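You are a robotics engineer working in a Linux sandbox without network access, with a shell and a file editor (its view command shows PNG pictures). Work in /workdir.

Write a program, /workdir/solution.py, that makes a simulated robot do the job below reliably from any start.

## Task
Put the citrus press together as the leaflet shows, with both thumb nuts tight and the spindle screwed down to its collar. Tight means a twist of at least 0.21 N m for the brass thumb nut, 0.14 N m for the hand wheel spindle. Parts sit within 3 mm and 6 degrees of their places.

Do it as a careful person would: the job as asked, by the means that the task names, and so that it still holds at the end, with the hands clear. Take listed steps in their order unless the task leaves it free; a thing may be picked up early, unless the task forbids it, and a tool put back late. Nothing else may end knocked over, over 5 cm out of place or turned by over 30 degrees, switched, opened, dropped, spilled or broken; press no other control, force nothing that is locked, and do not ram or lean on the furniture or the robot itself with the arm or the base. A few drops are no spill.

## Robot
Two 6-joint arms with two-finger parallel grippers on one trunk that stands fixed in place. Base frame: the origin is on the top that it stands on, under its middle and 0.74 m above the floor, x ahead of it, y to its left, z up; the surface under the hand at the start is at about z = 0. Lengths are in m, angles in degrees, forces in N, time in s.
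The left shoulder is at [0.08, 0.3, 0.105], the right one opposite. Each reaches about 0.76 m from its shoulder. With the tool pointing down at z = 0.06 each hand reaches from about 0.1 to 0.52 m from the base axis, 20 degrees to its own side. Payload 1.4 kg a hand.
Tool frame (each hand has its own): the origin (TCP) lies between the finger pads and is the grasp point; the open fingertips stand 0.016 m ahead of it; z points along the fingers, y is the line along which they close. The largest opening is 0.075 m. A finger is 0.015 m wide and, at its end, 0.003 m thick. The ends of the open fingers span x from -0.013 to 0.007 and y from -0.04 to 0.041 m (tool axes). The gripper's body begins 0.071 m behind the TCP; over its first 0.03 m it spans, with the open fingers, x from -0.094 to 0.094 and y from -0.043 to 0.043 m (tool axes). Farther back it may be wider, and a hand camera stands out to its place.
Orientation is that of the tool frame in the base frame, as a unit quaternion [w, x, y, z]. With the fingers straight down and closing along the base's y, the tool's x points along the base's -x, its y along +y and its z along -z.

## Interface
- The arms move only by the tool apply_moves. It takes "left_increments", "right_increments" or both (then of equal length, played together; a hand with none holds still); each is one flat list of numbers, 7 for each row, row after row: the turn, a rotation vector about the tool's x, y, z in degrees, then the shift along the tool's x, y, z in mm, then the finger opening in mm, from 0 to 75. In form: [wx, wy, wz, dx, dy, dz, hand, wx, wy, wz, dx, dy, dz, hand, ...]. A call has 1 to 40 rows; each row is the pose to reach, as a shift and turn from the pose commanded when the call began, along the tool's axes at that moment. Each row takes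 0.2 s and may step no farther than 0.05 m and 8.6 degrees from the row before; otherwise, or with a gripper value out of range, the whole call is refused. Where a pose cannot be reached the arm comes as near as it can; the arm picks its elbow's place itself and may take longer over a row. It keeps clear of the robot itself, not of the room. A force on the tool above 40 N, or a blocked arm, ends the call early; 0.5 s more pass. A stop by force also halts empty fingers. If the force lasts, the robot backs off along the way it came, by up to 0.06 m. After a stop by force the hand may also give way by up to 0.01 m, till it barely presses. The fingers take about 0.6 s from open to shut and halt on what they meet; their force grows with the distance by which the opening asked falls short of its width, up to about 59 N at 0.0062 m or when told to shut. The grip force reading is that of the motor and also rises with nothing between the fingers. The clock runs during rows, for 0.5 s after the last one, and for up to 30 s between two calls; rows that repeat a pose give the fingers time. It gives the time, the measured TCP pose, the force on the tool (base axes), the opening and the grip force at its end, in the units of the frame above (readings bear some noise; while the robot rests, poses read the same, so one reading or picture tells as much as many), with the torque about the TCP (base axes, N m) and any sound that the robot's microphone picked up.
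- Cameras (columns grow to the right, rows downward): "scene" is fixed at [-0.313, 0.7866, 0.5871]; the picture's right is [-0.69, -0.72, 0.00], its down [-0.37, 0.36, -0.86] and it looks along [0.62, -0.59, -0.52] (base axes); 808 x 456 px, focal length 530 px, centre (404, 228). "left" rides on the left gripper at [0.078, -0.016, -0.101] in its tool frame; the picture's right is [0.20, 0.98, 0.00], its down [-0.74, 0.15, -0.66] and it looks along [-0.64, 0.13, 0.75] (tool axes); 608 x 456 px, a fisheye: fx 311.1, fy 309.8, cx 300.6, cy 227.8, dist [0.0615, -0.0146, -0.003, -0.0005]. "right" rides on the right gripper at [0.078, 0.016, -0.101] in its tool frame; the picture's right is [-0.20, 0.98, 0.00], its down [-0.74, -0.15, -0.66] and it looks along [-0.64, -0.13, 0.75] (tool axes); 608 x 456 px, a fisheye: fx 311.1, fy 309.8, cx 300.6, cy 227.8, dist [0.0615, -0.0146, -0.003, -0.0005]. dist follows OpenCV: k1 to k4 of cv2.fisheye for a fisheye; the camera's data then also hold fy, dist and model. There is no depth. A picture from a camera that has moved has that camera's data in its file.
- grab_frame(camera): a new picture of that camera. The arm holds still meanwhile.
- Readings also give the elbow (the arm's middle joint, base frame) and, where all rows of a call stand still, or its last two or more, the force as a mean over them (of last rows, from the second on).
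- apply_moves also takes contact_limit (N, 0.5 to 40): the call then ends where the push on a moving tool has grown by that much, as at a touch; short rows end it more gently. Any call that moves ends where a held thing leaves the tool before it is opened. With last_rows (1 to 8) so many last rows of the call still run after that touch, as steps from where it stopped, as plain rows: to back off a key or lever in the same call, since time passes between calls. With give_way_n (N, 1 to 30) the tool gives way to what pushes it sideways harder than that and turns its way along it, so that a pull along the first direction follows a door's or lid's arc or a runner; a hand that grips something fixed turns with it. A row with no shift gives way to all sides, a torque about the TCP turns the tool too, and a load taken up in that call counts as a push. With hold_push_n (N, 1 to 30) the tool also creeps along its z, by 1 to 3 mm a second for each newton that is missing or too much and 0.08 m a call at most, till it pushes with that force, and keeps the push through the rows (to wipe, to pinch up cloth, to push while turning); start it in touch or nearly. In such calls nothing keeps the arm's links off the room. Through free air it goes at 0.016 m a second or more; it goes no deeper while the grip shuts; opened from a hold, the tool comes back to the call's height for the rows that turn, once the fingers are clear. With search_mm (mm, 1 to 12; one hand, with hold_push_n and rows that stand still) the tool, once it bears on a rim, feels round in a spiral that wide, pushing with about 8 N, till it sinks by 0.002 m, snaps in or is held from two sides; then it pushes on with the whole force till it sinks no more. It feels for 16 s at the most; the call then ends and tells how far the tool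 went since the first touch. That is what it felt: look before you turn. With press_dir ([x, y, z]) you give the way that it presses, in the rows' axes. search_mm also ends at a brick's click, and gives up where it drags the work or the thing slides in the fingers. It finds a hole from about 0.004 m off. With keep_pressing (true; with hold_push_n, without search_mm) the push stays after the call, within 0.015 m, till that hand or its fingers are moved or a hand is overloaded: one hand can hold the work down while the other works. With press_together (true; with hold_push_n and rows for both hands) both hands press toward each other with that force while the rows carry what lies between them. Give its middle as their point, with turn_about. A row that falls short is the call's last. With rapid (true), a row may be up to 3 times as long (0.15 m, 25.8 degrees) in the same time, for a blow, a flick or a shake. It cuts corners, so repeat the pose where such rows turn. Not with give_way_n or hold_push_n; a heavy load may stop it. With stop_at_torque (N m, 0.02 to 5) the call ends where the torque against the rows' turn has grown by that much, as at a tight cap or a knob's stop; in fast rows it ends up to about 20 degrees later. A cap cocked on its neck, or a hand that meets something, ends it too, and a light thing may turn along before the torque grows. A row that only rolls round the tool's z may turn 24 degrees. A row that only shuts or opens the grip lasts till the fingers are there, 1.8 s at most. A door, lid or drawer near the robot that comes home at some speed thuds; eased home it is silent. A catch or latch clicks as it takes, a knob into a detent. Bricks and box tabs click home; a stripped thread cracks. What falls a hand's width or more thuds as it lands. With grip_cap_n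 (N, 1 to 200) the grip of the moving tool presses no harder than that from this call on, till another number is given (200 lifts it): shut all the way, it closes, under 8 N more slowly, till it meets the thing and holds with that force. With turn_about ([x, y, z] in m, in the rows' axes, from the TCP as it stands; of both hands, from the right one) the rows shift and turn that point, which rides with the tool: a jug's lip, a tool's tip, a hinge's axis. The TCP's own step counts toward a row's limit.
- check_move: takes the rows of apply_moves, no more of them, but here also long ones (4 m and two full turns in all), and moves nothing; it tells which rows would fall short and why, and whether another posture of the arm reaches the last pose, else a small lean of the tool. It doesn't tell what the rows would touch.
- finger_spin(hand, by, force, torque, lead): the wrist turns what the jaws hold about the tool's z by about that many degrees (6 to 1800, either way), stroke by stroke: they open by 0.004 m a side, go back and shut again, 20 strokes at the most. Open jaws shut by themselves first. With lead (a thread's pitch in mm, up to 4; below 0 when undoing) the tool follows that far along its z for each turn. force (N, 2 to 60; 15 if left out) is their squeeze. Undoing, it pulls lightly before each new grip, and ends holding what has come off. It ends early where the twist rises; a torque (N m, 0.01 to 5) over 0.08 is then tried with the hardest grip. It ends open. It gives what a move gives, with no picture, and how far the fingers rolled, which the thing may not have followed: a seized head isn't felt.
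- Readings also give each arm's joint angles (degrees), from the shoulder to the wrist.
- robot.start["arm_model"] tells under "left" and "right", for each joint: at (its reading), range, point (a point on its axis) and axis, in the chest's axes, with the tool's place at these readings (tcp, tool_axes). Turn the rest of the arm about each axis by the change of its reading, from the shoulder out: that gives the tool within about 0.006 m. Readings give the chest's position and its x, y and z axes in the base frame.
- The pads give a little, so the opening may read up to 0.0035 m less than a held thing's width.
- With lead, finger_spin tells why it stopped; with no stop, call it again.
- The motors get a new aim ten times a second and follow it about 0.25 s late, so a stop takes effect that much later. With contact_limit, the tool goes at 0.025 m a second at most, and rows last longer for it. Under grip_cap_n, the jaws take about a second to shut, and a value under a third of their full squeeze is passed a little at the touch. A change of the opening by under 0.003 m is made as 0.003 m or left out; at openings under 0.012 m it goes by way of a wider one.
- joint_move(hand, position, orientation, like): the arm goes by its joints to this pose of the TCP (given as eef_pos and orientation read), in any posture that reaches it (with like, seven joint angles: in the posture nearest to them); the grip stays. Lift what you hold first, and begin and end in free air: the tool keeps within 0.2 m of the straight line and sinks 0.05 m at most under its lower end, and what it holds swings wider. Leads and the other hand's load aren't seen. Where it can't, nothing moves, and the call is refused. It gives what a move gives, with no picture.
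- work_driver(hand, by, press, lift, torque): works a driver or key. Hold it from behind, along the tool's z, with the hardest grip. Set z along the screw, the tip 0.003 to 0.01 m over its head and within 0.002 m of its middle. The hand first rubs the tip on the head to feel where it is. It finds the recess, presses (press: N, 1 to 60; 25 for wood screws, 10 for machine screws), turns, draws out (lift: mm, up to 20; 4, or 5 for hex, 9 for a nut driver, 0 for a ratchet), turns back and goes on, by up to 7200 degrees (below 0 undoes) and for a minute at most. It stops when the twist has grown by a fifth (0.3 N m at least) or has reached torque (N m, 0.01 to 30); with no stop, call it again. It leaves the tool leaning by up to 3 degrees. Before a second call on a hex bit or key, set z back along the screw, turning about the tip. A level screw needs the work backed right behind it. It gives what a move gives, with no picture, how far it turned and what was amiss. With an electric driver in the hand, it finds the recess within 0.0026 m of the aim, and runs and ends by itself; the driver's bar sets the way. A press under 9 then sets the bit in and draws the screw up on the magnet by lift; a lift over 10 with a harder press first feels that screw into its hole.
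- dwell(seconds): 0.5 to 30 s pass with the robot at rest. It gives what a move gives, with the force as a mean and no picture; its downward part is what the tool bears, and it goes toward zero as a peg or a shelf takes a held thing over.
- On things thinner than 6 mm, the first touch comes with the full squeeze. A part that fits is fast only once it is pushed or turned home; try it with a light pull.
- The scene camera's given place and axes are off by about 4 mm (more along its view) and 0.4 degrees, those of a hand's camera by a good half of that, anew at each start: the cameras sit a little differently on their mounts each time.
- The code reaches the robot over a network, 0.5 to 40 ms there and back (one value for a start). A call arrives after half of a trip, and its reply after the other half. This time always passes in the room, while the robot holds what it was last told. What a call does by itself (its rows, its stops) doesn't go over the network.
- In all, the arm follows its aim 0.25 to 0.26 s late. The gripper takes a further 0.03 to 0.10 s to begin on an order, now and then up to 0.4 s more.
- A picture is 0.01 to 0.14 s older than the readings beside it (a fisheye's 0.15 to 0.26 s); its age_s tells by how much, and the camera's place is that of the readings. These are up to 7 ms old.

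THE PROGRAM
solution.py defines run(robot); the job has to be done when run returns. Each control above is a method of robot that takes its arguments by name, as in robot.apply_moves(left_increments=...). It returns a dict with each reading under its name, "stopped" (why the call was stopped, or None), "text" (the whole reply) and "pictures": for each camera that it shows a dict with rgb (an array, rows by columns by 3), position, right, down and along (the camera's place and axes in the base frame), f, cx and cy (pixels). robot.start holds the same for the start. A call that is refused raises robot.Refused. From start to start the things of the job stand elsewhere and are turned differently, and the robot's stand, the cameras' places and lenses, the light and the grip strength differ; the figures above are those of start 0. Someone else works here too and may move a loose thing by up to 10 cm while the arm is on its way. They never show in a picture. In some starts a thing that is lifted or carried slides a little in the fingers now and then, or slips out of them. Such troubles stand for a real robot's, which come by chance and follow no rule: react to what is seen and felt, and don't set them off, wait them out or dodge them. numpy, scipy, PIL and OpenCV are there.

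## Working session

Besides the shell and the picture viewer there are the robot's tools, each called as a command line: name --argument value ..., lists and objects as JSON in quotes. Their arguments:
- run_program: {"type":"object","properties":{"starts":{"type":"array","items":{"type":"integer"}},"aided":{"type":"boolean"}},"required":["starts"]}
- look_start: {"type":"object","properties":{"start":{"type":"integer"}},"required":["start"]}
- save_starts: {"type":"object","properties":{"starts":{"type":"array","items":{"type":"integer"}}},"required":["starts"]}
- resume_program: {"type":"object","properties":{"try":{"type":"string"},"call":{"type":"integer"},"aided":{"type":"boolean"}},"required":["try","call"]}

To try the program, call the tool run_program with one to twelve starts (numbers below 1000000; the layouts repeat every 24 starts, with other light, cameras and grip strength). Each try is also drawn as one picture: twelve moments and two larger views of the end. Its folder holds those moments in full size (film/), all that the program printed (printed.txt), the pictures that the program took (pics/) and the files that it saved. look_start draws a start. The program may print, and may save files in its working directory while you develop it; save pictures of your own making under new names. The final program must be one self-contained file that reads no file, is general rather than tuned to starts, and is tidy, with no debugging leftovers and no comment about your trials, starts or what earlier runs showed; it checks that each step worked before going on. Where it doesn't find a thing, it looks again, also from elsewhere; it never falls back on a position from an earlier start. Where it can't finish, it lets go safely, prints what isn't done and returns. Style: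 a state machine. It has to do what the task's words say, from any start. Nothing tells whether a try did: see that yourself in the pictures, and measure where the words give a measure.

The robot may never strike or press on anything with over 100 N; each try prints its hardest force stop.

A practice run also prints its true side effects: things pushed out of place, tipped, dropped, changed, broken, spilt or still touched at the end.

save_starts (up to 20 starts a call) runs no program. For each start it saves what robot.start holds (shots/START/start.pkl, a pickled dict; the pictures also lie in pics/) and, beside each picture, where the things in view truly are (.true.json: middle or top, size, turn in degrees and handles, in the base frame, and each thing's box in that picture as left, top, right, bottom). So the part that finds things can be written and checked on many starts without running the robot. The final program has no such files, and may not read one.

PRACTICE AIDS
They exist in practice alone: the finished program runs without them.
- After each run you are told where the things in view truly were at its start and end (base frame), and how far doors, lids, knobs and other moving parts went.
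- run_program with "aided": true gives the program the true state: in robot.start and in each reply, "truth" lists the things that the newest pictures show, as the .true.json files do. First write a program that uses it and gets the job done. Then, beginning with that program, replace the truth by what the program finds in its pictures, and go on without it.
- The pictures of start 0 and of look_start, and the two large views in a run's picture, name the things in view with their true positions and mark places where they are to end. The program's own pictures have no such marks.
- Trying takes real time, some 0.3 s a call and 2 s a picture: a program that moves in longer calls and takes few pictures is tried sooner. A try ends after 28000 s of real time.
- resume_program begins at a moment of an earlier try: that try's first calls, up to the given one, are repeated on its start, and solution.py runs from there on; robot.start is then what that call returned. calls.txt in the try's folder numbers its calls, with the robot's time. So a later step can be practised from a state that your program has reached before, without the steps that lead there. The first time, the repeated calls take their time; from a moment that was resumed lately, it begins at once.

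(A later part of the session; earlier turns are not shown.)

```bash
cd /workdir; cat src/60_planner.py
```

```text
# ---------------------------------------------------------------------------------------------
# Planning: clearance, routes, grasps and viewpoints
# ---------------------------------------------------------------------------------------------
ROOMY = 30.0  # more clearance than this is no better
# On its way a hand keeps clear of the height of what has not been found yet, or may have been moved.
TALLEST, SLEEVE_TOPS, CRUISE = 265.0, 100.0, 48.0
LIFT = 72.0  # a part is lifted and lowered straight by this much
DETOUR = 4.0  # a plan is worth this much less if the part is set down on the way
DRAG = 36.0  # the peg board may be slid aside by this much
LINK_MARGINS = (5.0, -4.0)  # added to the bulk of the arm's links: as a rule, and where there is no other way
SWING_ROOM = 12.0  # the fingers open this much wider to swing back round a threaded part
# With the wrist bent farther to the side, or the elbow straighter, the hand cannot be steered finely.
STEADY_WRIST, STEADY_ELBOW = 74.0, 46.0
JOINT_COST = np.array([1.3, 1.3, 1.3, 0.8, 0.7, 0.6])
HIGH = np.array([0, -40, 93, 69, 0, 0], float)  # drawn in, above everything on the table


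@dataclass(eq=False)
class Place:
    """A pose at which a part is taken or set down, and from how far above it goes straight there."""
    world: np.ndarray
    rise: float = LIFT
    holder: Thing = None  # the base, if the place is in the press
    threaded: bool = False


def ball_gaps(centres, radii, other_centres, other_radii):
    squares = (centres ** 2).sum(-1)[..., :, None] + (other_centres ** 2).sum(-1)[..., None, :]
    squares -= 2 * centres @ np.swapaxes(other_centres, -1, -2)
    return (np.sqrt(np.abs(squares)) - radii[:, None] - other_radii).min((-1, -2))


def gape(width):
    """How wide the fingers open round a part."""
    return min(max(width + 9, 17), OPEN)


def cramp(arm, q):
    """How much harder the hand is to steer and to adjust in a posture."""
    return (np.clip(np.abs(q[..., 4]) - STEADY_WRIST, 0, 9) + np.clip(STEADY_ELBOW - q[..., 2], 0, 20) / 3.5
            + 3 * np.clip(3.5 - arm.leeway(q), 0, 3))


def load_balls(thing, pose):
    """Balls along the rims and flanks of a thing that lies at that pose in the tool."""
    points, _ = thing.kind.shape.edges(np.array([500.0, 0, 0]), 11)
    points = points[np.unique(np.round(points / 9), axis=0, return_index=True)[1]]
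    return np.c_[carry(pose, points), np.full(len(points), 2)]


class Planner:
    def __init__(self, scene):
        self.scene, self.floor, self.link_margin = scene, TALLEST, LINK_MARGINS[0]
        self.shunned = []  # arms and tool poses with which something has gone wrong

    def clearance(self, arm, q, opening, load=(), ignore=(), floor=None, alone=False):
        """The least gap (mm) that the arm has in each posture.

        With a floor, the hand has to keep above that height; without, the fingertips and the load
        may go down to the table. With `alone` the other arm is taken to have gone aside.
        """
        reachable, q = np.atleast_1d(arm.leeway(q)) > 0, np.nan_to_num(q)
        centres, radii = arm.balls(q, opening, load)
        count, fingers = len(load), 2 * len(FINGER_BALLS)
        hand = count + fingers + len(arm.hand_balls)
        gaps = centres[..., 2] - radii - (floor or 0)
        gaps[:, -len(LINK_BALLS[1]):] = ROOMY
        if floor is None:
            gaps[:, :count] = ROOMY
            tips = gaps[:, count:count + fingers]
            tips += np.tile(np.clip(FINGER_BALLS[:, 2] + 25, 0, ROOMY), 2) * np.clip(tips / 1.5, 0, 1)
        to_wall = (self.scene.walls[:, 3] - centres @ self.scene.walls[:, :3].T).min(-1) - radii
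        gaps = np.minimum(gaps, np.minimum(to_wall, 6 + 14 * to_wall / SILL))
        things = [thing for thing in self.scene.known() if thing not in ignore and thing.holder is not arm]
        wider = np.broadcast_to(radii + self.link_margin * (np.arange(len(radii)) >= hand), gaps.shape)
        for index, (shape, pose) in enumerate(self.scene.fixtures + [(thing.kind.shape, thing.world()) for thing in things]):
            near = length(centres - carry(pose, [shape.middle])[0]) < shape.size + wider + ROOMY
            if index < len(self.scene.fixtures):
                near[:, -len(LINK_BALLS[1]):] = False
            if near.any():
                gaps[near] = np.minimum(gaps[near], shape.gap(carry(inverse(pose), centres[near])) - wider[near])
        upper = slice(-len(LINK_BALLS[1]) - 2, None)
        least = np.minimum(gaps.min(1), ball_gaps(centres[:, :hand], radii[:hand], centres[:, upper], radii[upper]))
        least = np.minimum(least, 2 * arm.body_gap(q) - 15)
        other, bulk = self.scene.other(arm), upper if alone else slice(None)
        other_centres, other_radii = other.balls(other.aside if alone else np.vstack([other.q, *other.ahead]), OPEN)
        for posture in other_centres:
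            least = np.minimum(least, ball_gaps(centres, radii, posture[bulk], other_radii[bulk]) - 18)
        return np.where(reachable, np.minimum(least, ROOMY), -ROOMY)

    def route(self, arm, goal):
        """Postures that lead to the goal on straight joint moves, by a lazily checked road map; or None."""
        load = load_balls(arm.load, arm.load.pose) if arm.load else ()
        ends = np.array([np.clip(arm.q, *(arm.limits + arm.calibration[ZERO, None] + [3, -3]).T), goal])

        def room(q):
            return self.clearance(arm, q, arm.opening, load, floor=self.floor)

        end_room = room(ends)

        def passable(a, b, margin):
            q = np.linspace(a, b, int(np.abs((b - a) * JOINT_COST).max() / 2) + 2)
            from_ends = np.abs((q[:, None] - ends) * JOINT_COST).max(2)
            return (room(q) >= np.minimum((end_room - 2 + np.maximum(from_ends - 4, 0) / 2).min(1), margin)).all()

        if passable(*ends, 20):
            return [goal]
        high = np.array([HIGH + [end[0], 0, 0, 0, 0, 0] for end in ends])
        nodes = [ends + share * (high - ends) for share in (0.25, 0.5, 1)] + [high + [0, -18, 14, 8, 0, 0]]
        nodes += [arm.solve(shift(z=rise) @ arm.tool(ends)) for rise in (40, 90, 150)]
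        nodes += [ends - [0, back, 0, up, 0, 0] for back, up in ((12, 0), (25, 0), (25, 35), (45, 35))]
        for count, margin in ((30, 20), (0, 20), (100, 20), (0, 12), (50, 12), (200, 12)):
            between, lifted = RANDOM.uniform(size=(2, count, 1))
            strewn = (1 - lifted) * (ends[0] + between * (ends[1] - ends[0])) + lifted * (high[0] + between * (high[1] - high[0]))
            stops = np.vstack(nodes + [strewn + RANDOM.normal(size=(count, 6)) * np.sqrt(count) * [1.5, 2, 2, 2, 2, 3]])
            stops = np.vstack([ends, stops[room(stops) > margin - 5]])
            cost = length((stops[:, None] - stops) * JOINT_COST) + 15
            checked = set()
            for _ in range(200 + count):
                distance, before = dijkstra(cost, indices=1, return_predecessors=True)
                if distance[0] > 5000:
                    break
                path = [0]
                while path[-1] != 1:
                    path.append(before[path[-1]])
                for a, b in zip(path, path[1:]):
                    if (a, b) not in checked and not passable(stops[a], stops[b], margin):
                        cost[a, b] = cost[b, a] = 1e4
                        break
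                    checked.add((a, b))
                else:
                    return list(stops[path[1:]])
        return None

    def viewpoint(self, arm, points, distances=(150, 260), avoid=(), elevations=(25, 85), subjects=(), unlike=()):
        """A posture from which the arm's camera sees the points well, across the directions to avoid."""
        scene, middle, count = self.scene, np.mean(points, 0), 1500
        distance = RANDOM.uniform(*distances, count)
        toward = heading(middle - arm.foot[:3, 3]) + RANDOM.uniform(-110, 110, count)
        sight = pointing(toward, 90 - RANDOM.uniform(*elevations, count))
        ahead = turn(Y, RANDOM.uniform(10, 34, count)) @ turn(X, RANDOM.uniform(-18, 18, count))
        tools = sight @ turn(Z, RANDOM.uniform(-40, 40, count)) @ ahead
        eyes = middle - distance[:, None] * sight[:, :3, Z]
        tools[:, :3, 3] = eyes - tools[:, :3, :3] @ arm.mount[:3, 3]
        q = arm.solve(tools)
        worth = -distance / 150 - length(np.nan_to_num(q - arm.q) * JOINT_COST) / 300
        for direction in avoid:
            worth += 2 * np.minimum(length(np.cross(sight[:, :3, Z], unit(direction))), 0.85)
        if len(unlike):
            worth += length(np.nan_to_num(q[:, None] - unlike)).min(1) / 20
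        chosen = np.flatnonzero(arm.leeway(q) > 4)
        chosen = chosen[np.argsort(-worth[chosen])[:250]]
        if len(chosen):
            chosen = chosen[self.clearance(arm, q[chosen], arm.opening, floor=self.floor) > 18][:40]
        screens = [thing for thing in scene.known() if thing not in subjects]
        for index in chosen:
            view = View(arm, scene.other(arm), q=q[index])
            shown = view.lens.covers(view.lens.pixels(carry(inverse(view.camera()), points)))
            hidden = (~shown | scene.hidden(view, points, screens)).mean()
            worth[index] -= 4 * hidden + 10 * (hidden > 0.7)
        chosen = chosen[worth[chosen] > -8]
        return q[chosen[worth[chosen].argmax()]] if len(chosen) else None

    def sight_lines(self, view, points):
        """How well a view shows each of some points on the table."""
        camera = view.camera()
        worth = sight_worth(view.lens, camera, points)
        shown = worth > 0
        worth[shown] *= ~self.scene.hidden(view, points[shown], self.scene.known())
        return worth

    def vantage(self, arm, points, wanted):
        """The posture that shows the most of the wanted points on the table."""
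        q = RANDOM.uniform((-125, -55, 25, 10, -75, -112), (125, 50, 135, 85, 75, 112), (6000, 6))
        q = q[(arm.leeway(q) > 4) & (arm.tool(q)[:, Z, 3] > self.floor + 30)][:2500]
        q = q[self.clearance(arm, q, arm.opening, floor=self.floor) > 20][:250]
        if not len(q):
            return None
        some = RANDOM.choice(len(points), 250, p=wanted / wanted.sum())
        cameras = arm.tool(q) @ arm.mount
        worth = sight_worth(arm.lens, cameras, points[some])
        shown, inside = worth > 0, carry(inverse(cameras), points[some])
        for shape, pose in hand_shapes(inverse(arm.mount), arm.opening):
            worth[shown] *= ~shape.hides(np.linalg.inv(pose)[:3, 3], carry(np.linalg.inv(pose), inside[shown]))
        effort = 1 + length((q - arm.q) * JOINT_COST) / 500
        best = np.argsort(-worth.sum(1) / effort)[:10]
        gains = np.array([self.sight_lines(View(arm, self.scene.other(arm), q=q[i]), points) @ wanted for i in best])
        return q[best[(gains / effort[best]).argmax()]]

    # --- taking and placing ---

    def ease(self, arm, tools, rise, opening, thing):
        """How easily the arm can work at each tool pose, and straight above it; below zero if it cannot."""
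        heights = np.linspace(0, rise, int(rise / 35) + 2)
        q = arm.solve(shift(z=heights[:, None]) @ tools)
        leeway = arm.leeway(q).min(0)
        room, reachable = np.zeros(len(tools)), leeway > 0.3
        if reachable.any():
            gaps = self.clearance(arm, q[:, reachable].reshape(-1, 6), opening, ignore=[thing], alone=True)
            room[reachable] = gaps.reshape(len(heights), -1).min(0)
        ease = np.maximum(10 + 14 * np.tanh(room / 12) + 7 * np.tanh(leeway / 6) - cramp(arm, q).max(0), 1)
        for shunned in (tool for owner, tool in self.shunned if owner is arm):
            alike = (tools[:, :3, :3] * shunned[:3, :3]).sum((1, 2)) > 1 + 2 * np.cos(np.radians(22))
            ease[alike & (length(tools[:, :3, 3] - shunned[:3, 3]) < 60)] *= 0.65
        return np.where(reachable & (room > 1.5), ease, -1)

    def widest(self, arm, tool, rise, thing, width):
        """The widest opening that is of use round a part, as far as there is room for it."""
        q = arm.solve(shift(z=np.linspace(0, rise, 4)) @ tool)
        for opening in np.minimum(width + np.array([20, 14]), OPEN):
            if self.clearance(arm, q, opening, ignore=[thing]).min() >= min(self.clearance(arm, q, gape(width), ignore=[thing]).min(), 6):
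                return max(opening, gape(width))
        return gape(width)

    def lane(self, arm, tool, opening, thing=None, hold=None, alone=True):
        """Tool poses on a straight way from a tight place to a roomier one; None if there is none."""
        load = load_balls(thing, inverse(hold)) if thing else ()
        ways = np.vstack([pointing(np.arange(0, 360, 15), tilt)[:, :3, Z] for tilt in (90, 125)] + [(0, 0, 1)])
        ways = np.vstack([ways, tool[:3, X], -tool[:3, X], -tool[:3, Z]])
        ways = ways[ways[:, Z] > -0.3]

        def room(tools):
            return self.clearance(arm, arm.solve(tools), opening, load, [thing], self.floor, alone)

        first = room(tool[None])[0]
        least, best, most = np.full(len(ways), ROOMY), [], first
        for distance in np.arange(12, 290, 12):
            if most > 19 or not len(ways):
                break
            tools = pose_of(np.eye(3), distance * ways) @ tool
            gaps = room(tools)
            least = np.minimum(least, gaps)
            keep = least > min(first - 1.5, 4)
            choice = np.argmax(np.where(least >= least.max() - 3, np.minimum(gaps, 20) + least / 10, -ROOMY))
            if keep[choice] and gaps[choice] > min(most + 1, 19):
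                best, most = [tools[choice]], gaps[choice]
            ways, least = ways[keep], least[keep]
        return best if most > 11 else None

    def options(self, arm, thing, world, rise, holds):
        """For each hold the tool poses (by the part's turns) that have the part at `world`, and their ease."""
        tools = world @ thing.kind.turns() @ np.array([hold.tool for hold in holds])[:, None]
        ease = np.full(tools.shape[:2], -1.0)
        for width in {hold.width for hold in holds}:
            some = [hold.width == width for hold in holds]
            ease[some] = self.ease(arm, tools[some].reshape(-1, 4, 4), rise, gape(width), thing).reshape(sum(some), -1)
        slant = np.degrees(np.arcsin(np.abs(tools[..., Z, Y])))
        return tools, np.where(ease > 0, ease - slant / 2, ease)

    def swings(self, arm, thing, seat, rise, holds):
        """As `options`, but with how many degrees the hand can swing the part clockwise from each pose."""
        holds = [Hold(hold.tool, hold.width + SWING_ROOM, 0) for hold in holds]
        tools, ease = self.options(arm, thing, seat, rise, holds)
        free = (ease > 0) & (self.options(arm, thing, shift(z=6) @ seat, 0, holds)[1] > 21)
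        free &= np.abs(arm.solve(tools)[..., 4]) < STEADY_WRIST
        runs = np.cumprod([np.roll(free, steps, 1) for steps in range(22)], 0).sum(0)
        return tools, 7.5 * (runs - 1)

    def placings(self, arm, thing, goal, holds):
        """The options at a goal; on a thread, the easier the farther the hand can swing."""
        if not goal.threaded:
            return self.options(arm, thing, goal.world, goal.rise, holds)
        tools, spans = self.swings(arm, thing, goal.world, goal.rise, holds)
        ease = 14 + np.minimum(spans, 100) / 7 + spans / 200 - cramp(arm, arm.solve(shift(z=goal.rise) @ tools))
        return tools, np.where(spans > 20, np.maximum(ease, 1), -1)

    def accesses(self, arm, thing, hold, tools, ease, rise):
        """Those of the tool poses for a hold that have a lane, the easiest first: each index with its lane."""
        for index in np.argsort(-ease)[:6]:
            if ease[index] > 0:
                lane = self.lane(arm, shift(z=rise) @ tools[index], gape(hold.width), thing, hold.tool)
                if lane is not None:
                    yield index, lane

    def takings(self, thing, start):
        """The ways to take a thing from a place: each arm and hold with its options."""
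        holds = thing.holds
        return [(arm, hold, (tools, ease, start.rise)) for arm in self.scene.arms
                for hold, tools, ease in zip(holds, *self.options(arm, thing, start.world, start.rise, holds)) if ease.max() > 0]

    def transfer(self, thing, takings, goal):
        """The best of some takings that gets a thing to a goal: its worth, arm and hold; or None."""
        choices = []
        for arm in {arm for arm, *_ in takings}:
            holds, starts = zip(*[(hold, start) for owner, hold, start in takings if owner is arm])
            for hold, start, tools, ease in zip(holds, starts, *self.placings(arm, thing, goal, holds)):
                if ease.max() > 0:
                    worth = min(start[1].max(), ease.max()) + 0.3 * ease.max() - hold.drawback
                    choices.append((worth, arm, hold, start, (tools, ease, goal.rise)))
        for worth, arm, hold, *ends in sorted(choices, key=lambda choice: -choice[0])[:10]:
            if all(any(self.accesses(arm, thing, hold, *end)) for end in ends):
                return worth, arm, hold
        return None

    def room_for(self, thing, points):
        """The gap that a thing would have to all others, for each of some sets of its points."""
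        solids = self.scene.fixtures + [(other.kind.shape, other.world()) for other in self.scene.known() if other is not thing]
        gaps = np.min([shape.gap(carry(inverse(pose), points.reshape(-1, 3))) for shape, pose in solids], 0)
        return gaps.reshape(len(points), -1).min(1)

    def spots(self, thing):
        """Free places where a thing can be set down: as it normally rests or, if it has fallen over, halfway there."""
        kind, (board,), count = thing.kind, self.scene.all(BOARD), 250
        rests = np.array([kind.rests[0], *(kind.halfway if thing.world()[Z, Z] < 0.7 else ())])
        spots = shift(RANDOM.uniform(100, 520, count), RANDOM.uniform(-400, 400, count)) @ turn(Z, RANDOM.uniform(0, 360, count))
        spots = spots @ rests[RANDOM.integers(len(rests), size=count)]
        spots = list(spots[self.room_for(thing, carry(spots, load_balls(thing, shift())[:, :3])) > 22])
        if kind in PERCHES and board.pose is not None:
            spots[60:60] = board.world() @ PERCHES[kind] @ turn(Z, np.arange(25, 160, 13) if kind.period else [0])
        return map(Place, spots)

    def stopover(self, thing, takings, goal, least):
        """The best way, if worth more than the least, to get a thing to its goal in two transfers.

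        Returns its worth, the first arm and hold, and the spot; or None.
        """
        found = []
        for tried, spot in enumerate(self.spots(thing) if takings else ()):
            if len(found) >= 5 - tried // 25 and max((option[0] for option in found), default=0) > 25 - len(found) - tried / 12:
                break
            first = self.transfer(thing, takings, spot)
            second = first and first[0] - DETOUR > least and self.transfer(thing, self.takings(thing, spot), goal)
            if second and second[0] - DETOUR > least:
                found.append((min(first[0], second[0]) - DETOUR, *first[1:], spot))
        return max(found, key=lambda option: option[0] + 15 * option[-1].world[Z, Z], default=None)

    def fetch(self, starts, goal):
        """The best way to get one of some things from its start to a goal: thing, arm, hold and stopover; or None."""
        for self.link_margin in LINK_MARGINS:
            takings = {thing: self.takings(thing, start) for thing, start in starts.items()}
            plans = [(plan[0], thing, *plan[1:], None) for thing in starts if (plan := self.transfer(thing, takings[thing], goal))]
            direct = max((plan[0] for plan in plans), default=-ROOMY)
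            if direct < 22:
                plans += [(plan[0], thing, *plan[1:]) for thing in starts if (plan := self.stopover(thing, takings[thing], goal, direct))]
            if plans:
                return max(plans, key=lambda plan: plan[0])[1:]
        self.link_margin = LINK_MARGINS[0]
        return None

    def drag(self, thing):
        """How to slide the empty peg board aside for a thing that it hems in: the arm, hold and spot; or None."""
        (board,), choices = self.scene.all(BOARD), []
        start, middle, outline = board.pose, shift(*BOARD.shape.middle), load_balls(board, shift())[:, :3]
        headings, turns = (each.ravel() for each in np.meshgrid(np.arange(0, 360, 22.5), (0, -14, 14)))
        for way in np.c_[np.zeros((len(turns), 2)), turns, carry(turn(Z, headings), [(DRAG, 0, 0)])[:, 0]]:
            path = start @ middle @ twisted(np.linspace(0, 1, 5)[:, None] * way) @ inverse(middle)
            gaps = self.room_for(board, carry(path, outline))
            if gaps.min() > min(gaps[0] - 1, 6):
                board.pose = path[-1]
                eases = [ease.max() for *_, (_, ease, _) in self.takings(thing, Place(thing.world()))]
                choices += [(sum(sorted(eases)[-3:]), Place(path[-1]))] * bool(eases)
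        board.pose = start
        takings = [(arm, hold, options) for arm, hold, options in self.takings(board, Place(start))
                   if self.clearance(arm, arm.solve(options[0]), gape(hold.width + 8), alone=True)[0] > 1]
        for _, spot in sorted(choices, key=lambda choice: -choice[0]):
            if plan := self.transfer(board, takings, spot):
                return *plan[1:], spot
        return None

    def best_swing(self, thing, goal):
        """The arm, hold and turn from which a threaded part is turned best, and by how much; or None."""
        holds, choices = thing.kind.holds, []
        for arm in self.scene.arms:
            for hold, tools, spans in zip(holds, *self.swings(arm, thing, goal.world, goal.rise, holds)):
                choices.append((spans.max() - 12 * hold.drawback, arm, hold, tools, spans))
        for _, arm, hold, tools, spans in sorted(choices, key=lambda choice: -choice[0])[:8]:
            if spans.max() > 20 and any(self.accesses(arm, thing, hold, tools, spans - spans.max() + 20, goal.rise)):
                return arm, hold, tools, spans
        return None
```

```bash
cd /workdir; cat src/70_rig.py src/80_lookout.py
```

```text
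# ---------------------------------------------------------------------------------------------
# Moving and looking
# ---------------------------------------------------------------------------------------------
MAX_ROWS = 40


def row_lengths(tools):
    """The steps between tool poses, as shares of the longest row that is used."""
    steps = twist_of(inverse(tools[:-1]) @ tools[1:])
    return np.maximum(length(steps[:, :3]) / 7.5, length(steps[:, 3:]) / 42)


def easing(count):
    """Shares of a way for about so many rows, with a gentle end."""
    shares = np.arange(1, count + 1) / count
    return np.r_[shares[:-1], 1 - 0.4 / count, 1 - 0.12 / count, 1] if count > 1 else shares


class Rig:
    def __init__(self, robot, scene, planner):
        self.robot, self.scene, self.planner = robot, scene, planner

    def play(self, arm, aims, grip=None, **options):
        """Send rows of joint aims (as the robot reckons them), with one opening for all or one for each.

        Returns why they were cut short, if they were.
        """
        grips = np.broadcast_to(arm.grip if grip is None else np.clip(grip, 0, OPEN), len(aims))
        aims = np.vstack([arm.aim, aims])
        pieces = np.ceil(row_lengths(arm.drawn_tool(aims)) / 1.11).clip(1).astype(int)
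        aims = np.vstack([np.linspace(a, b, count + 1)[1:] for a, b, count in zip(aims, aims[1:], pieces)])
        grips, arm.grip = np.repeat(grips, pieces), float(grips[-1])
        for first in range(0, len(aims), MAX_ROWS):
            batch = aims[first:first + MAX_ROWS]
            rows = twist_of(inverse(arm.drawn_tool(arm.aim)) @ arm.drawn_tool(batch))
            rows = np.c_[rows, grips[first:first + MAX_ROWS]]
            try:
                reply = self.robot.apply_moves(**{arm.name + '_increments': rows.round(4).ravel().tolist()}, **options)
            except self.robot.Refused as refusal:
                raise Setback(f'the move was refused ({refusal})') from None
            for each in self.scene.arms:
                each.take(reply)
            self.scene.moved(arm, arm.read)
            short = next((f'{key}: {reply[key]}' for key in reply if 'out of reach' in key), None)
            if reply['stopped']:  # a stop sets both arms' aims to their readings
                for each in self.scene.arms:
                    each.aim = each.read.copy()
                return reply['stopped']
            if short:  # the aim stays at the last row that could be reached
                passed = np.vstack([arm.aim, batch])
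                misses = np.abs(passed - arm.read).max(1)
                arm.aim = arm.read.copy() if misses.min() > 1.3 else passed[misses.argmin()]
                return short
            arm.aim = batch[-1]
        return None

    def must_play(self, arm, aims, grip=None, **options):
        cut = self.play(arm, aims, grip, **options)
        if cut:
            raise Setback(f'the {arm.name} arm was stopped ({cut})')

    def follow(self, arm, stops, grip=None):
        """Go through postures on straight joint moves, easing in and out of each."""
        aims, here = [], arm.aim
        arm.leads -= arm.leads.mean(0) / 2  # what was learnt in one posture holds but partly for the next
        for stop in stops:
            line = np.linspace(here, arm.reading_for(stop) + arm.bias(stop), 60)
            steps = np.maximum(row_lengths(arm.drawn_tool(line)), np.abs(line[1] - line[0]).max() / 9) + 1e-6
            covered = np.r_[0, np.cumsum(steps)]
            count = int(np.ceil(covered[-1] + 1.2))
            speeds = np.minimum(1, 0.4 * np.minimum(np.arange(count) + 1, count - np.arange(count)))
            shares = np.interp(np.cumsum(speeds) / speeds.sum() * covered[-1], covered, np.linspace(0, 1, len(line)))
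            aims.append(here + shares[:, None] * (line[-1] - here))
            here = line[-1]
        self.must_play(arm, np.vstack(aims + [here]), grip)

    def travel(self, arm, goal, grip=None):
        """Take an arm to a posture, if there is a free way. Returns whether there is."""
        stops = self.planner.route(arm, goal)
        if stops:
            self.follow(arm, stops, grip)
        return bool(stops)

    def rise(self, arm):
        """Lift a hand straight up out of whatever is round it, tilting it no more than it must."""
        tool, stops = arm.tool(), []
        out = turn(Z, heading(tool[:3, 3] - arm.foot[:3, 3]))
        tools = out @ turn(Y, -np.arange(0.0, 50)) @ inverse(out) @ tool
        for height in np.arange(tool[Z, 3] + 25, TALLEST + 65, 25):
            tools[:, :3, 3] = [*tool[:2, 3], height]
            q = arm.solve(tools)
            stops.append(q[np.argmax(arm.leeway(q) > 2)])
        self.must_play(arm, arm.reading_for(np.array(stops)))
        self.follow(arm, [HIGH + [arm.q[0], 0, 0, 0, 0, 0]])

    def park(self, arm):
        """Take an arm out of the other's way: aside or, where that is not known to be free, drawn in."""
        for parked in (arm.aside, HIGH + [35 * arm.side, 0, 0, 0, 0, 0]):
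            if np.abs(arm.q - parked).max() < 8:
                return
            if self.planner.clearance(arm, parked, OPEN)[0] > 5 and self.travel(arm, parked):
                return
        print(f'The {arm.name} arm finds no free way to draw in.')

    def slide(self, arm, tools, pace=10.0, **manner):
        """Move the tool on straight lines through poses, by `pace` mm a row; the manner is that of `lead`."""
        path = [arm.tool()]
        for index, tool in enumerate(tools):
            start, way = path[-1], twist_of(inverse(path[-1]) @ tool)
            count = int(np.ceil(max(length(way[3:]) / pace, length(way[:3]) / min(0.7 * pace, 7), 0.1)))
            shares = easing(count) if index == len(tools) - 1 else np.arange(1, count + 1) / count
            path += list(start @ twisted(shares[:, None] * way))
        return self.lead(arm, np.array(path[1:]), **manner)

    def lead(self, arm, tools, push=None, grip=None, relax=True, **options):
        """Go through tool poses, one a row, with each joint aimed ahead by its friction.

        A new opening is taken up before the move. With a push (N, downward) the tool is taken to
        touch something; without, the joints' leads are corrected by how well they arrive.
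        """
        q = arm.solve(tools)
        if (arm.leeway(q) < -1.5).any():
            raise Setback(f'the {arm.name} arm cannot reach there')
        reads, bias = np.vstack([arm.read, arm.reading_for(q)]), arm.bias(q[-1])
        reached, ways = arm.read, [np.zeros(6)]
        for read in reads[1:]:
            moving = np.abs(read - reached) > 0.035
            ways.append(np.where(moving, np.sign(read - reached), ways[-1]))
            reached = np.where(moving, read, reached)
        aims = reads[1:] + bias + np.array(ways[1:]) * (arm.leads[1] - arm.leads[0]) / 2
        aims = np.vstack([aims, aims[-1], reads[-1] + bias if relax else aims[-1]])
        if push:
            aims += push * arm.yielding(q[-1]) * np.minimum(np.arange(1, len(aims) + 1) / 3, 1)[:, None]
        if grip is not None:
            aims = np.vstack([np.tile(arm.read + bias, (3, 1)), aims])
            grip = np.r_[arm.grip, np.full(len(aims) - 1, grip)]
        cut = self.play(arm, np.clip(aims, *(arm.limits + [-1.5, 1.5]).T), grip, **options)
        if push is None and not cut:
            change = np.clip(0.7 * (reads[-1] - arm.read), -0.3, 0.3) * np.abs(ways[-1])
            arm.leads += change * (0.6 + 0.4 * ways[-1] * [[-1], [1]])
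            middle, half = arm.leads.mean(0), np.clip((arm.leads[1] - arm.leads[0]) / 2, 0.4 * FRICTION, 1.8 * FRICTION)
            arm.leads = np.clip(middle, -2.5, 2.5) + half * [[-1], [1]]
        return cut

    def glide(self, arm, tools, pace=14.0, **manner):
        """Slide, where nothing should stop the arm."""
        cut = self.slide(arm, tools, pace, **manner) if len(tools) else None
        if cut:
            raise Setback(f'the {arm.name} arm was stopped ({cut})')

    def settle(self, arm, tool, points, tolerance, upright=0.4):
        """Nudge the tool till some points (in its axes) are where that pose has them; height counts by `upright`.

        Returns by how much they still miss.
        """
        for nudges in range(6):
            miss = length((carry(arm.tool(), points) - carry(tool, points)) * [1, 1, upright]).max()
            if miss < tolerance * (1 + 0.15 * nudges) or nudges == 5:
                return miss
            self.glide(arm, [tool], 5)

    def shut(self, arm, force):
        self.must_play(arm, [arm.aim] * 3, 0, grip_cap_n=force)

    def open(self, arm, opening):
        """Take the strain off the arm, then open the fingers."""
        if self.play(arm, [arm.read + arm.leads.mean(0)] * 4, [arm.grip, arm.grip, opening, opening]):
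            self.play(arm, [arm.aim] * 3, opening)

    def look(self, arm):
        picture = self.robot.grab_frame(camera=arm.name)['pictures'][arm.name]
        return View(arm, self.scene.other(arm), picture['rgb'])


class Lookout:
    """Finds things on the table, with both hands' cameras."""

    def __init__(self, scene, planner, rig):
        self.scene, self.planner, self.rig = scene, planner, rig
        xy = np.stack(np.meshgrid(np.arange(-190, 800, 35), np.arange(-700, 740, 35)), -1).reshape(-1, 2)
        self.points = np.c_[xy, np.full(len(xy), 12.0)]
        self.begin()

    def begin(self, near=None):
        """Start a new search with no pictures, above all round a place."""
        self.views, self.near = [], near

    def wanted(self):
        """How much a further picture of each point of the table is wanted."""
        scene, points = self.scene, self.points
        reach = np.min([length(points - arm.foot[:3, 3]) for arm in scene.arms], 0)
        wanted = np.clip((720 - reach) / 120, 0, 1) * scene.free(points[:, :2])
        if self.near is None:
            wanted *= 0.25 + np.exp(-(length((points - [320, 50, 0]) * [1, 0.65, 0]) / 350) ** 2)
        else:
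            wanted *= 0.03 + np.exp(-(length((points - self.near)[:, :2]) / 130) ** 2)
        return wanted * np.exp(-sum(self.planner.sight_lines(view, points) for view in self.views) / 0.6)

    def sweep(self, arms, count):
        """Take so many pictures with each arm."""
        for arm in arms:
            self.rig.park(self.scene.other(arm))
            wanted = self.wanted()
            for _ in range(count):
                q = self.planner.vantage(arm, self.points, wanted)
                if q is not None and self.visit(arm, q):
                    wanted *= np.exp(-self.planner.sight_lines(self.views[-1], self.points) / 0.6)

    def visit(self, arm, q):
        arrived = self.rig.travel(arm, q, OPEN)
        if arrived:
            self.views.append(self.rig.look(arm))
        return arrived

    def study_base(self, arms, count):
        """Calibrate the arms by pictures of the base, from postures unlike those so far."""
        base = self.scene.base
        for arm in arms:
            self.rig.park(self.scene.other(arm))
            for _ in range(count):
                points = carry(base.world(), [(x, y, z) for x in (-80, 80) for y, z in ((-55, 16), (55, 16), (0, 130))])
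                so_far = np.array([view.read for view in self.views if view.arm is arm] or [arm.read])
                q = self.planner.viewpoint(arm, points, (270, 430), elevations=(30, 80), subjects=[base], unlike=so_far)
                if q is not None and self.visit(arm, q):
                    self.scene.calibrate(self.views[-1:])

    def circle(self, thing, elevations):
        """Bring each hand's camera in turn near a thing, from a new side each time. Yields the arms as they arrive."""
        world, sights = thing.world(), []
        points = carry(world, load_balls(thing, shift())[::3, :3])
        for arm in sorted(self.scene.arms, key=lambda arm: length((arm.tool() - world)[:3, 3])) * 3:
            q = self.planner.viewpoint(arm, points, (140, 280), sights, elevations, [thing])
            if len(sights) < 4 and q is not None and self.rig.travel(arm, q, OPEN):
                sights.append(world[:3, 3] - (arm.tool() @ arm.mount)[:3, 3])
                yield arm

    def trace(self, thing, overhead):
        """Look for a thing that may have fallen over: try all lies at the likely places, and again from near by."""
        scene, shape, places = self.scene, thing.kind.shape, []
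        for rest in thing.rests:
            for _, pose in overhead.candidates(thing.kind, rest, lambda xy: scene.free(xy, scene.all(BOARD)), 3):
                middle = carry(pose, [shape.middle])[0]
                if all(length((middle - place)[:2]) > 22 for place in places):
                    places.append(middle)
        places.sort(key=lambda place: length((place - self.near)[:2]))
        guesses = [(0.2 - length((place - self.near)[:2]) / 2000, *lie) for place in places[:6] for lie in thing.lies(place)]
        if scene.try_out(thing, guesses, self.views):
            self.views += [self.rig.look(arm) for arm in self.circle(thing, (25, 60))]
            guesses = [(0.12, *lie) for lie in thing.lies(carry(thing.pose, [shape.middle])[0])]
            thing.pose = None
            scene.try_out(thing, guesses, self.views)

    def missing(self):
        return [thing for thing in self.scene.things if thing.pose is None]

    def recognise(self, overhead):
        """Look for the missing things in the pictures so far."""
        scene = self.scene
        board, = scene.all(BOARD)
        for thing in self.missing():
            if thing.kind is SLEEVE and board.pose is not None:
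                pegs = [peg for peg in board.world() @ PEGS if all(
                    length(other.world()[:3, 3] - peg[:3, 3]) > 20 for other in scene.known() if other.kind is SLEEVE)]
                if scene.try_out(thing, [(0.2, peg, [1, 1, 0.02, 2, 2, 0.5]) for peg in pegs], self.views):
                    continue
            if thing.astray and thing.kind.tumbles:
                self.trace(thing, overhead)
            else:
                scene.detect(thing, overhead)
```

```bash
cd /workdir; cat src/00_head.py src/20_parts.py
```

```text
"""Put the citrus press together with two arms.

The program is a state machine (class Job, at the end). It rests on three layers:

* Scene: a Kalman filter over the arms' calibration and the pose of every part. It is fed by
  fitting the parts' outlines to the edges in the hand cameras' pictures.
* Planner: grasps, viewpoints and routes that keep clear of everything in the scene.
* Rig: motion with allowance for the joints' friction, and pictures.

Lengths are in mm and angles in degrees. Poses are 4 x 4 matrices. A twist is a rotation vector
followed by a shift.
"""
from dataclasses import dataclass, field
from functools import lru_cache

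import cv2
import numpy as np
from scipy.ndimage import distance_transform_edt
from scipy.sparse.csgraph import dijkstra
from scipy.spatial import ConvexHull
from scipy.spatial.transform import Rotation

cv2.setNumThreads(1)
RANDOM = np.random.default_rng(0)


class Setback(Exception):
    """A step did not work; the state machine decides how to go on."""


# ---------------------------------------------------------------------------------------------
# The parts. Each has its origin in the middle of its underside, with z up as it is fitted.
# ---------------------------------------------------------------------------------------------
POST = 72.0  # the posts stand this far to either side of the base's middle
POST_THREAD, POST_TOP = 226.0, 241.0


def pointing(azimuth, tilt):
    """Tool orientation with the fingers tilted from straight down toward an azimuth."""
    return turn(Z, azimuth) @ turn(Y, 180 - np.asarray(tilt, float))


@dataclass(eq=False)
class Hold:
    """A way to hold a part: the tool's pose in the part's axes, and the width between the fingers."""
    tool: np.ndarray
    width: float
    drawback: float


def pinches(width, floors, tilts, places=(shift(),), drawback=0.0):
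    """Holds that lean toward the x axis of each place, with the fingertips down to each floor."""
    sines, cosines = np.sin(np.radians(tilts)), np.cos(np.radians(tilts))
    return [Hold(place @ shift(4.5 * sin, 0, floor + 7 * cos + 8 * abs(sin)) @ pointing(0, tilt) @ shift(1, 0, -9),
                 width, drawback + abs(tilt) / 30)
            for place in places for floor in floors for tilt, sin, cos in zip(tilts, sines, cosines)]


def girths(width, height, short=0.0):
    """Holds from all sides for a round part that has fallen over, with the fingertips so far short of the usual."""
    return [Hold(shift(z=height) @ pointing(0, tilt) @ shift(1, 0, -9 - short), width, 2)
            for tilt in (*range(-138, -60, 12), *range(32, 120, 12))]


def lying(radius, height, tilt):
    """The pose in which a round part is tilted so far, with its rim of that radius and height on the table."""
    return turn(Y, tilt) @ shift(-radius, 0, -height)


@dataclass(eq=False)
class Kind:
    name: str
    shape: Shape
    period: float = 0  # it looks the same after this turn about z; 0 if it is round
    colour: str = 'steel'
    patch: tuple = (0, 0, 0)  # a point of the part near which that colour shows from above
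    holds: list = ()
    rests: list = field(default_factory=lambda: [shift()])  # how it may lie on the table
    tumbles: list = ()  # how else it may lie after a fall
    halfway: list = ()  # how it can be let go of on the way from there to upright; it may settle further by itself
    rescues: list = ()  # further holds for that, and for when it is hard to get at
    weight: float = 0.0  # N
    agreement: float = 0.3  # at least this share of its outline meets edges in a picture that shows it

    def turns(self):
        """The turns about z that make no difference."""
        return turn(Z, np.arange(0, 360, self.period or 7.5))


def post(x):
    return Lathe([(0, 16), (8.9, 16), (8.9, 112), (4.95, 112), (4.95, POST_THREAD), (3.5, POST_THREAD),
                  (3.5, POST_TOP), (0, POST_TOP)], x)


STEEP, LEANING = range(-20, 41, 10), (0, 10, 20, 26, 32, 38, 44, 48, 52, 60, 68)
SLANTED = (-40, -34, 38, 46, 56)
BASE = Kind('base', Shape(box((-95, 95), (-60, 60), (0, 16)), tube(32.4, 28.9, 16, 20.4), post(POST), post(-POST)),
            180, 'green', (0, 0, 16))
CUP = Kind('cup', Shape(Lathe([(0, 0), (25.6, 0), (29, 50), (26.8, 50), (23.6, 2), (0, 2)])),
           holds=pinches(56, [30], STEEP), weight=0.8,
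           tumbles=[lying(25.6, 0, 86.1), lying(0, 50, 180)], halfway=[lying(25.6, 0, 86.1)],
           rescues=girths(55, 27) + pinches(3, [39], range(-10, 51, 12), shift(y=[27.4, -27.4])))
SIEVE = Kind('sieve', Shape(Lathe([(0, 0), (18.8, 0), (26.5, 14), (29.5, 14), (29.5, 26), (26.3, 26), (16.4, 2.6),
                                   (0, 2.6)])), 0, 'yellow', (0, 0, 20), pinches(59, [16], STEEP), weight=0.15,
             tumbles=[lying(29.5, 14, 90), lying(0, 26, 180)], halfway=[lying(29.5, 14, 82), lying(29.5, 26, 94)],
             rescues=pinches(59, [15], SLANTED) + pinches(59, [3], SLANTED, [lying(0, 26, 180)])
             + pinches(4, [19], (0, 15, 30), shift(y=[27.5, -27.5])))
CRADLE = Kind('cradle', Shape(tube(39.8, 32, 0, 12), eye_ring(12.7, 5.4, 12, POST), eye_ring(12.7, 5.4, 12, -POST),
                              box((38, 61), (-7.9, 7.9), (1, 11.4)), box((-61, -38), (-7.9, 7.9), (1, 11.4))), 180,
              holds=pinches(8, [2.5], LEANING, [turn(Z, around) @ shift(35.6) @ turn(Z, side)
                                                for around in range(45, 136, 15) for side in (90, -90)]),
              weight=1.1, agreement=0.28)
FUNNEL = Kind('funnel', Shape(Lathe([(9.8, 0), (13.8, 0), (13.8, 6), (30.5, 22), (30.5, 28), (36, 28), (36, 44),
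                                     (33, 44), (33, 31), (27.2, 31), (27.2, 24), (9.8, 7)])),
              holds=pinches(3.5, [33.5], STEEP, shift(y=[34.1, -34.1])), weight=0.8,
              tumbles=[lying(13.8, 0, 51.6), lying(0, 44, 180)], halfway=[lying(36, 28, 88)],
              rescues=pinches(3.5, [33], (-50, -40, -30, 50), shift(y=[34.1, -34.1]))
              + pinches(27.6, [37], SLANTED, [lying(0, 44, 180)]))
CONE = Kind('cone', Shape(Lathe([(0, 0), (31.5, 0), (31.5, 2.5), (22.8, 2.5), (22.7, 23.5), (17.4, 33.2), (7.8, 39),
                                 (0, 41)], smooth=(4, 5, 6))), 0, 'orange', (0, 0, 20), pinches(45, [13.5], STEEP),
            tumbles=[lying(31.5, 2.5, 114.7)], halfway=[lying(31.5, 0, 42), lying(31.5, 0, 85)],
            rescues=girths(45, 18), weight=0.3)
DOME = Kind('dome', Shape(Lathe([(0, 0), (30.45, 0), (30.45, 25.3), (26.9, 32.8), (22.2, 39.4), (9.7, 45.4), (9.7, 58),
                                 (0, 58)], smooth=(2, 3, 4))), holds=pinches(19.6, [46], STEEP), weight=0.95,
            tumbles=[lying(22.2, 39.4, 123.9)], halfway=[lying(30.45, 0, 34), lying(30.45, 0, 85)],
            rescues=girths(61, 16))
SLEEVE = Kind('sleeve', Shape(tube(9.1, 5.2, 0, 90)), 0, 'black', (0, 0, 50), pinches(18.2, [36, 58], range(30, 66, 5)),
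              tumbles=[lying(9.1, 0, 90), shift(z=3) @ lying(9.1, 0, 83), shift(z=12) @ lying(9.1, 0, 58)],
              halfway=[lying(9.1, 0, 90)], rescues=girths(18.2, 48, 4) + girths(18.2, 76, 4), weight=0.25)
YOKE = Kind('yoke', Shape(tube(17, 5.9, 0, 14), tube(12.6, 5.3, 0, 14, POST), tube(12.6, 5.3, 0, 14, -POST),
                          box((14, 62), (-8, 8), (1, 13.5)), box((-62, -14), (-8, 8), (1, 13.5))),
            180, 'green', (0, 0, 12),
            pinches(34, [2.5], LEANING, turn(Z, [-29, -15, 0, 15, 29]), 1)
            + pinches(34, [5], LEANING, turn(Z, [-37, 37]), 3) + pinches(16, [2.5], LEANING, shift([-36, 36]), 1.5),
            rescues=pinches(34, [2.5], (-40, -30, -20), turn(Z, [-29, 0, 29]), 2)
            + pinches(25.2, [2.5], (0, 20, 34, 48), shift(-POST) @ turn(Z, [-30, 0, 30]), 6), weight=2.2)
NUT = Kind('nut', Shape(Lathe([(3.9, 0), (8.5, 0), (8.5, 5.2), (13.9, 5.2), (13.9, 15.6), (3.9, 15.6)])),
           0, 'brass', (0, 0, 12), pinches(28, [3.5], LEANING), weight=0.7,
           tumbles=[lying(13.9, 5.2, 90), lying(0, 15.6, 180)], halfway=[lying(13.9, 15.6, 98)],
           rescues=girths(28, 10, 4) + pinches(28, [2.5], SLANTED, [lying(0, 15.6, 180)]))
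SPINDLE = Kind('spindle', Shape(Lathe([(0, 0), (4.1, 0), (5.3, 6), (5.3, 38), (11, 38), (11, 43), (5.9, 43), (5.9, 62.8),
                                       (22.2, 62.8), (23.7, 64.2), (23.7, 76), (22.2, 77.4), (0, 77.4)],
                                      smooth=(2, 8, 9, 10, 11))),
               0, 'black', (0, 0, 69),
               pinches(48, [58], (-40, -30, -20, *range(28, 101, 8)))
               + [Hold(shift(23, 0, 70) @ turn(Y, -90) @ turn(Z, roll), 15.5, 0) for roll in (90, -90)],
               [shift(z=3.9) @ turn(Y, 72), shift(z=13.5) @ turn(Y, 81)],
               rescues=pinches(48, [58], (108, 116, -100, -108, -116)), weight=0.9, agreement=0.26)
PEGS = shift([-62, -10], 0, 9.6)  # where the sleeves stand on the board
BOARD = Kind('peg board', Shape(box((-85, 85), (-28, 28), (0, 9.6)), box((35, 75), (-20, 20), (9.6, 50)),
                                *(Lathe([(0, 9.6), (3.7, 9.6), (3.7, 36.5), (0, 38.5)], x, (2,)) for x in PEGS[:, X, 3])),
             360, 'beech', (55, 0, 48),
             pinches(7.4, [9], LEANING, [peg @ turn(Z, around) for peg in PEGS for around in range(0, 360, 20)]), agreement=0.27)
PERCHES = {YOKE: shift(55, 0, 50), NUT: shift(64, 9, 50)}  # where these can rest on the board's block
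LEAFLET = Kind('leaflet', Shape(  # a wedge, with the green plan that is printed on its front
    Block([(x, y, z) for x in (-210, 210) for y, z in ((-96, 0), (40, 265), (96, 0))]),
    Block([(x, y + depth, z) for x in (66, 176) for y, z in ((-91.4, 9), (-60.1, 70)) for depth in (-0.5, 4)])),
    360, 'green', (84, -85, 22))


@dataclass
class Thread:
    pitch: float
    twist: float  # N m that make it tight
    grip: float  # N with which the pads slip at about twice that twist


@dataclass(eq=False)
class Step:
    """A step of the leaflet: a part and its seat, in the base's axes."""
    kind: Kind
    seat: np.ndarray
    narrows: tuple  # the heights at which it has to find its way in, from the top down
    play: float  # how far to the side it may be there
    thread: Thread = None

    @property
    def loose(self):
        """Whether it has room to sit off its place, as neither a post nor a thread guides it."""
        return self.narrows[0] < POST_THREAD


STEPS = [Step(CUP, shift(z=18), (20.4,), 3),
         Step(SIEVE, shift(z=54), (68,), 4),
         Step(CRADLE, shift(z=112), (POST_TOP, POST_THREAD), 1.8),
         Step(FUNNEL, shift(z=96), (124,), 4),
         Step(CONE, shift(z=127), (140,), 1.5),
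         Step(DOME, shift(z=130), (168,), 4),
         *(Step(SLEEVE, shift(x, 0, 124), (POST_TOP, POST_THREAD), 1.6) for x in (POST, -POST)),
         Step(YOKE, shift(z=214), (POST_TOP, POST_THREAD), 1.7),
         *(Step(NUT, shift(x, 0, 228), (POST_TOP,), 1, Thread(1.25, 0.21, 200)) for x in (POST, -POST)),
         Step(SPINDLE, shift(z=190), (228,), 2, Thread(1.75, 0.14, 22))]
```

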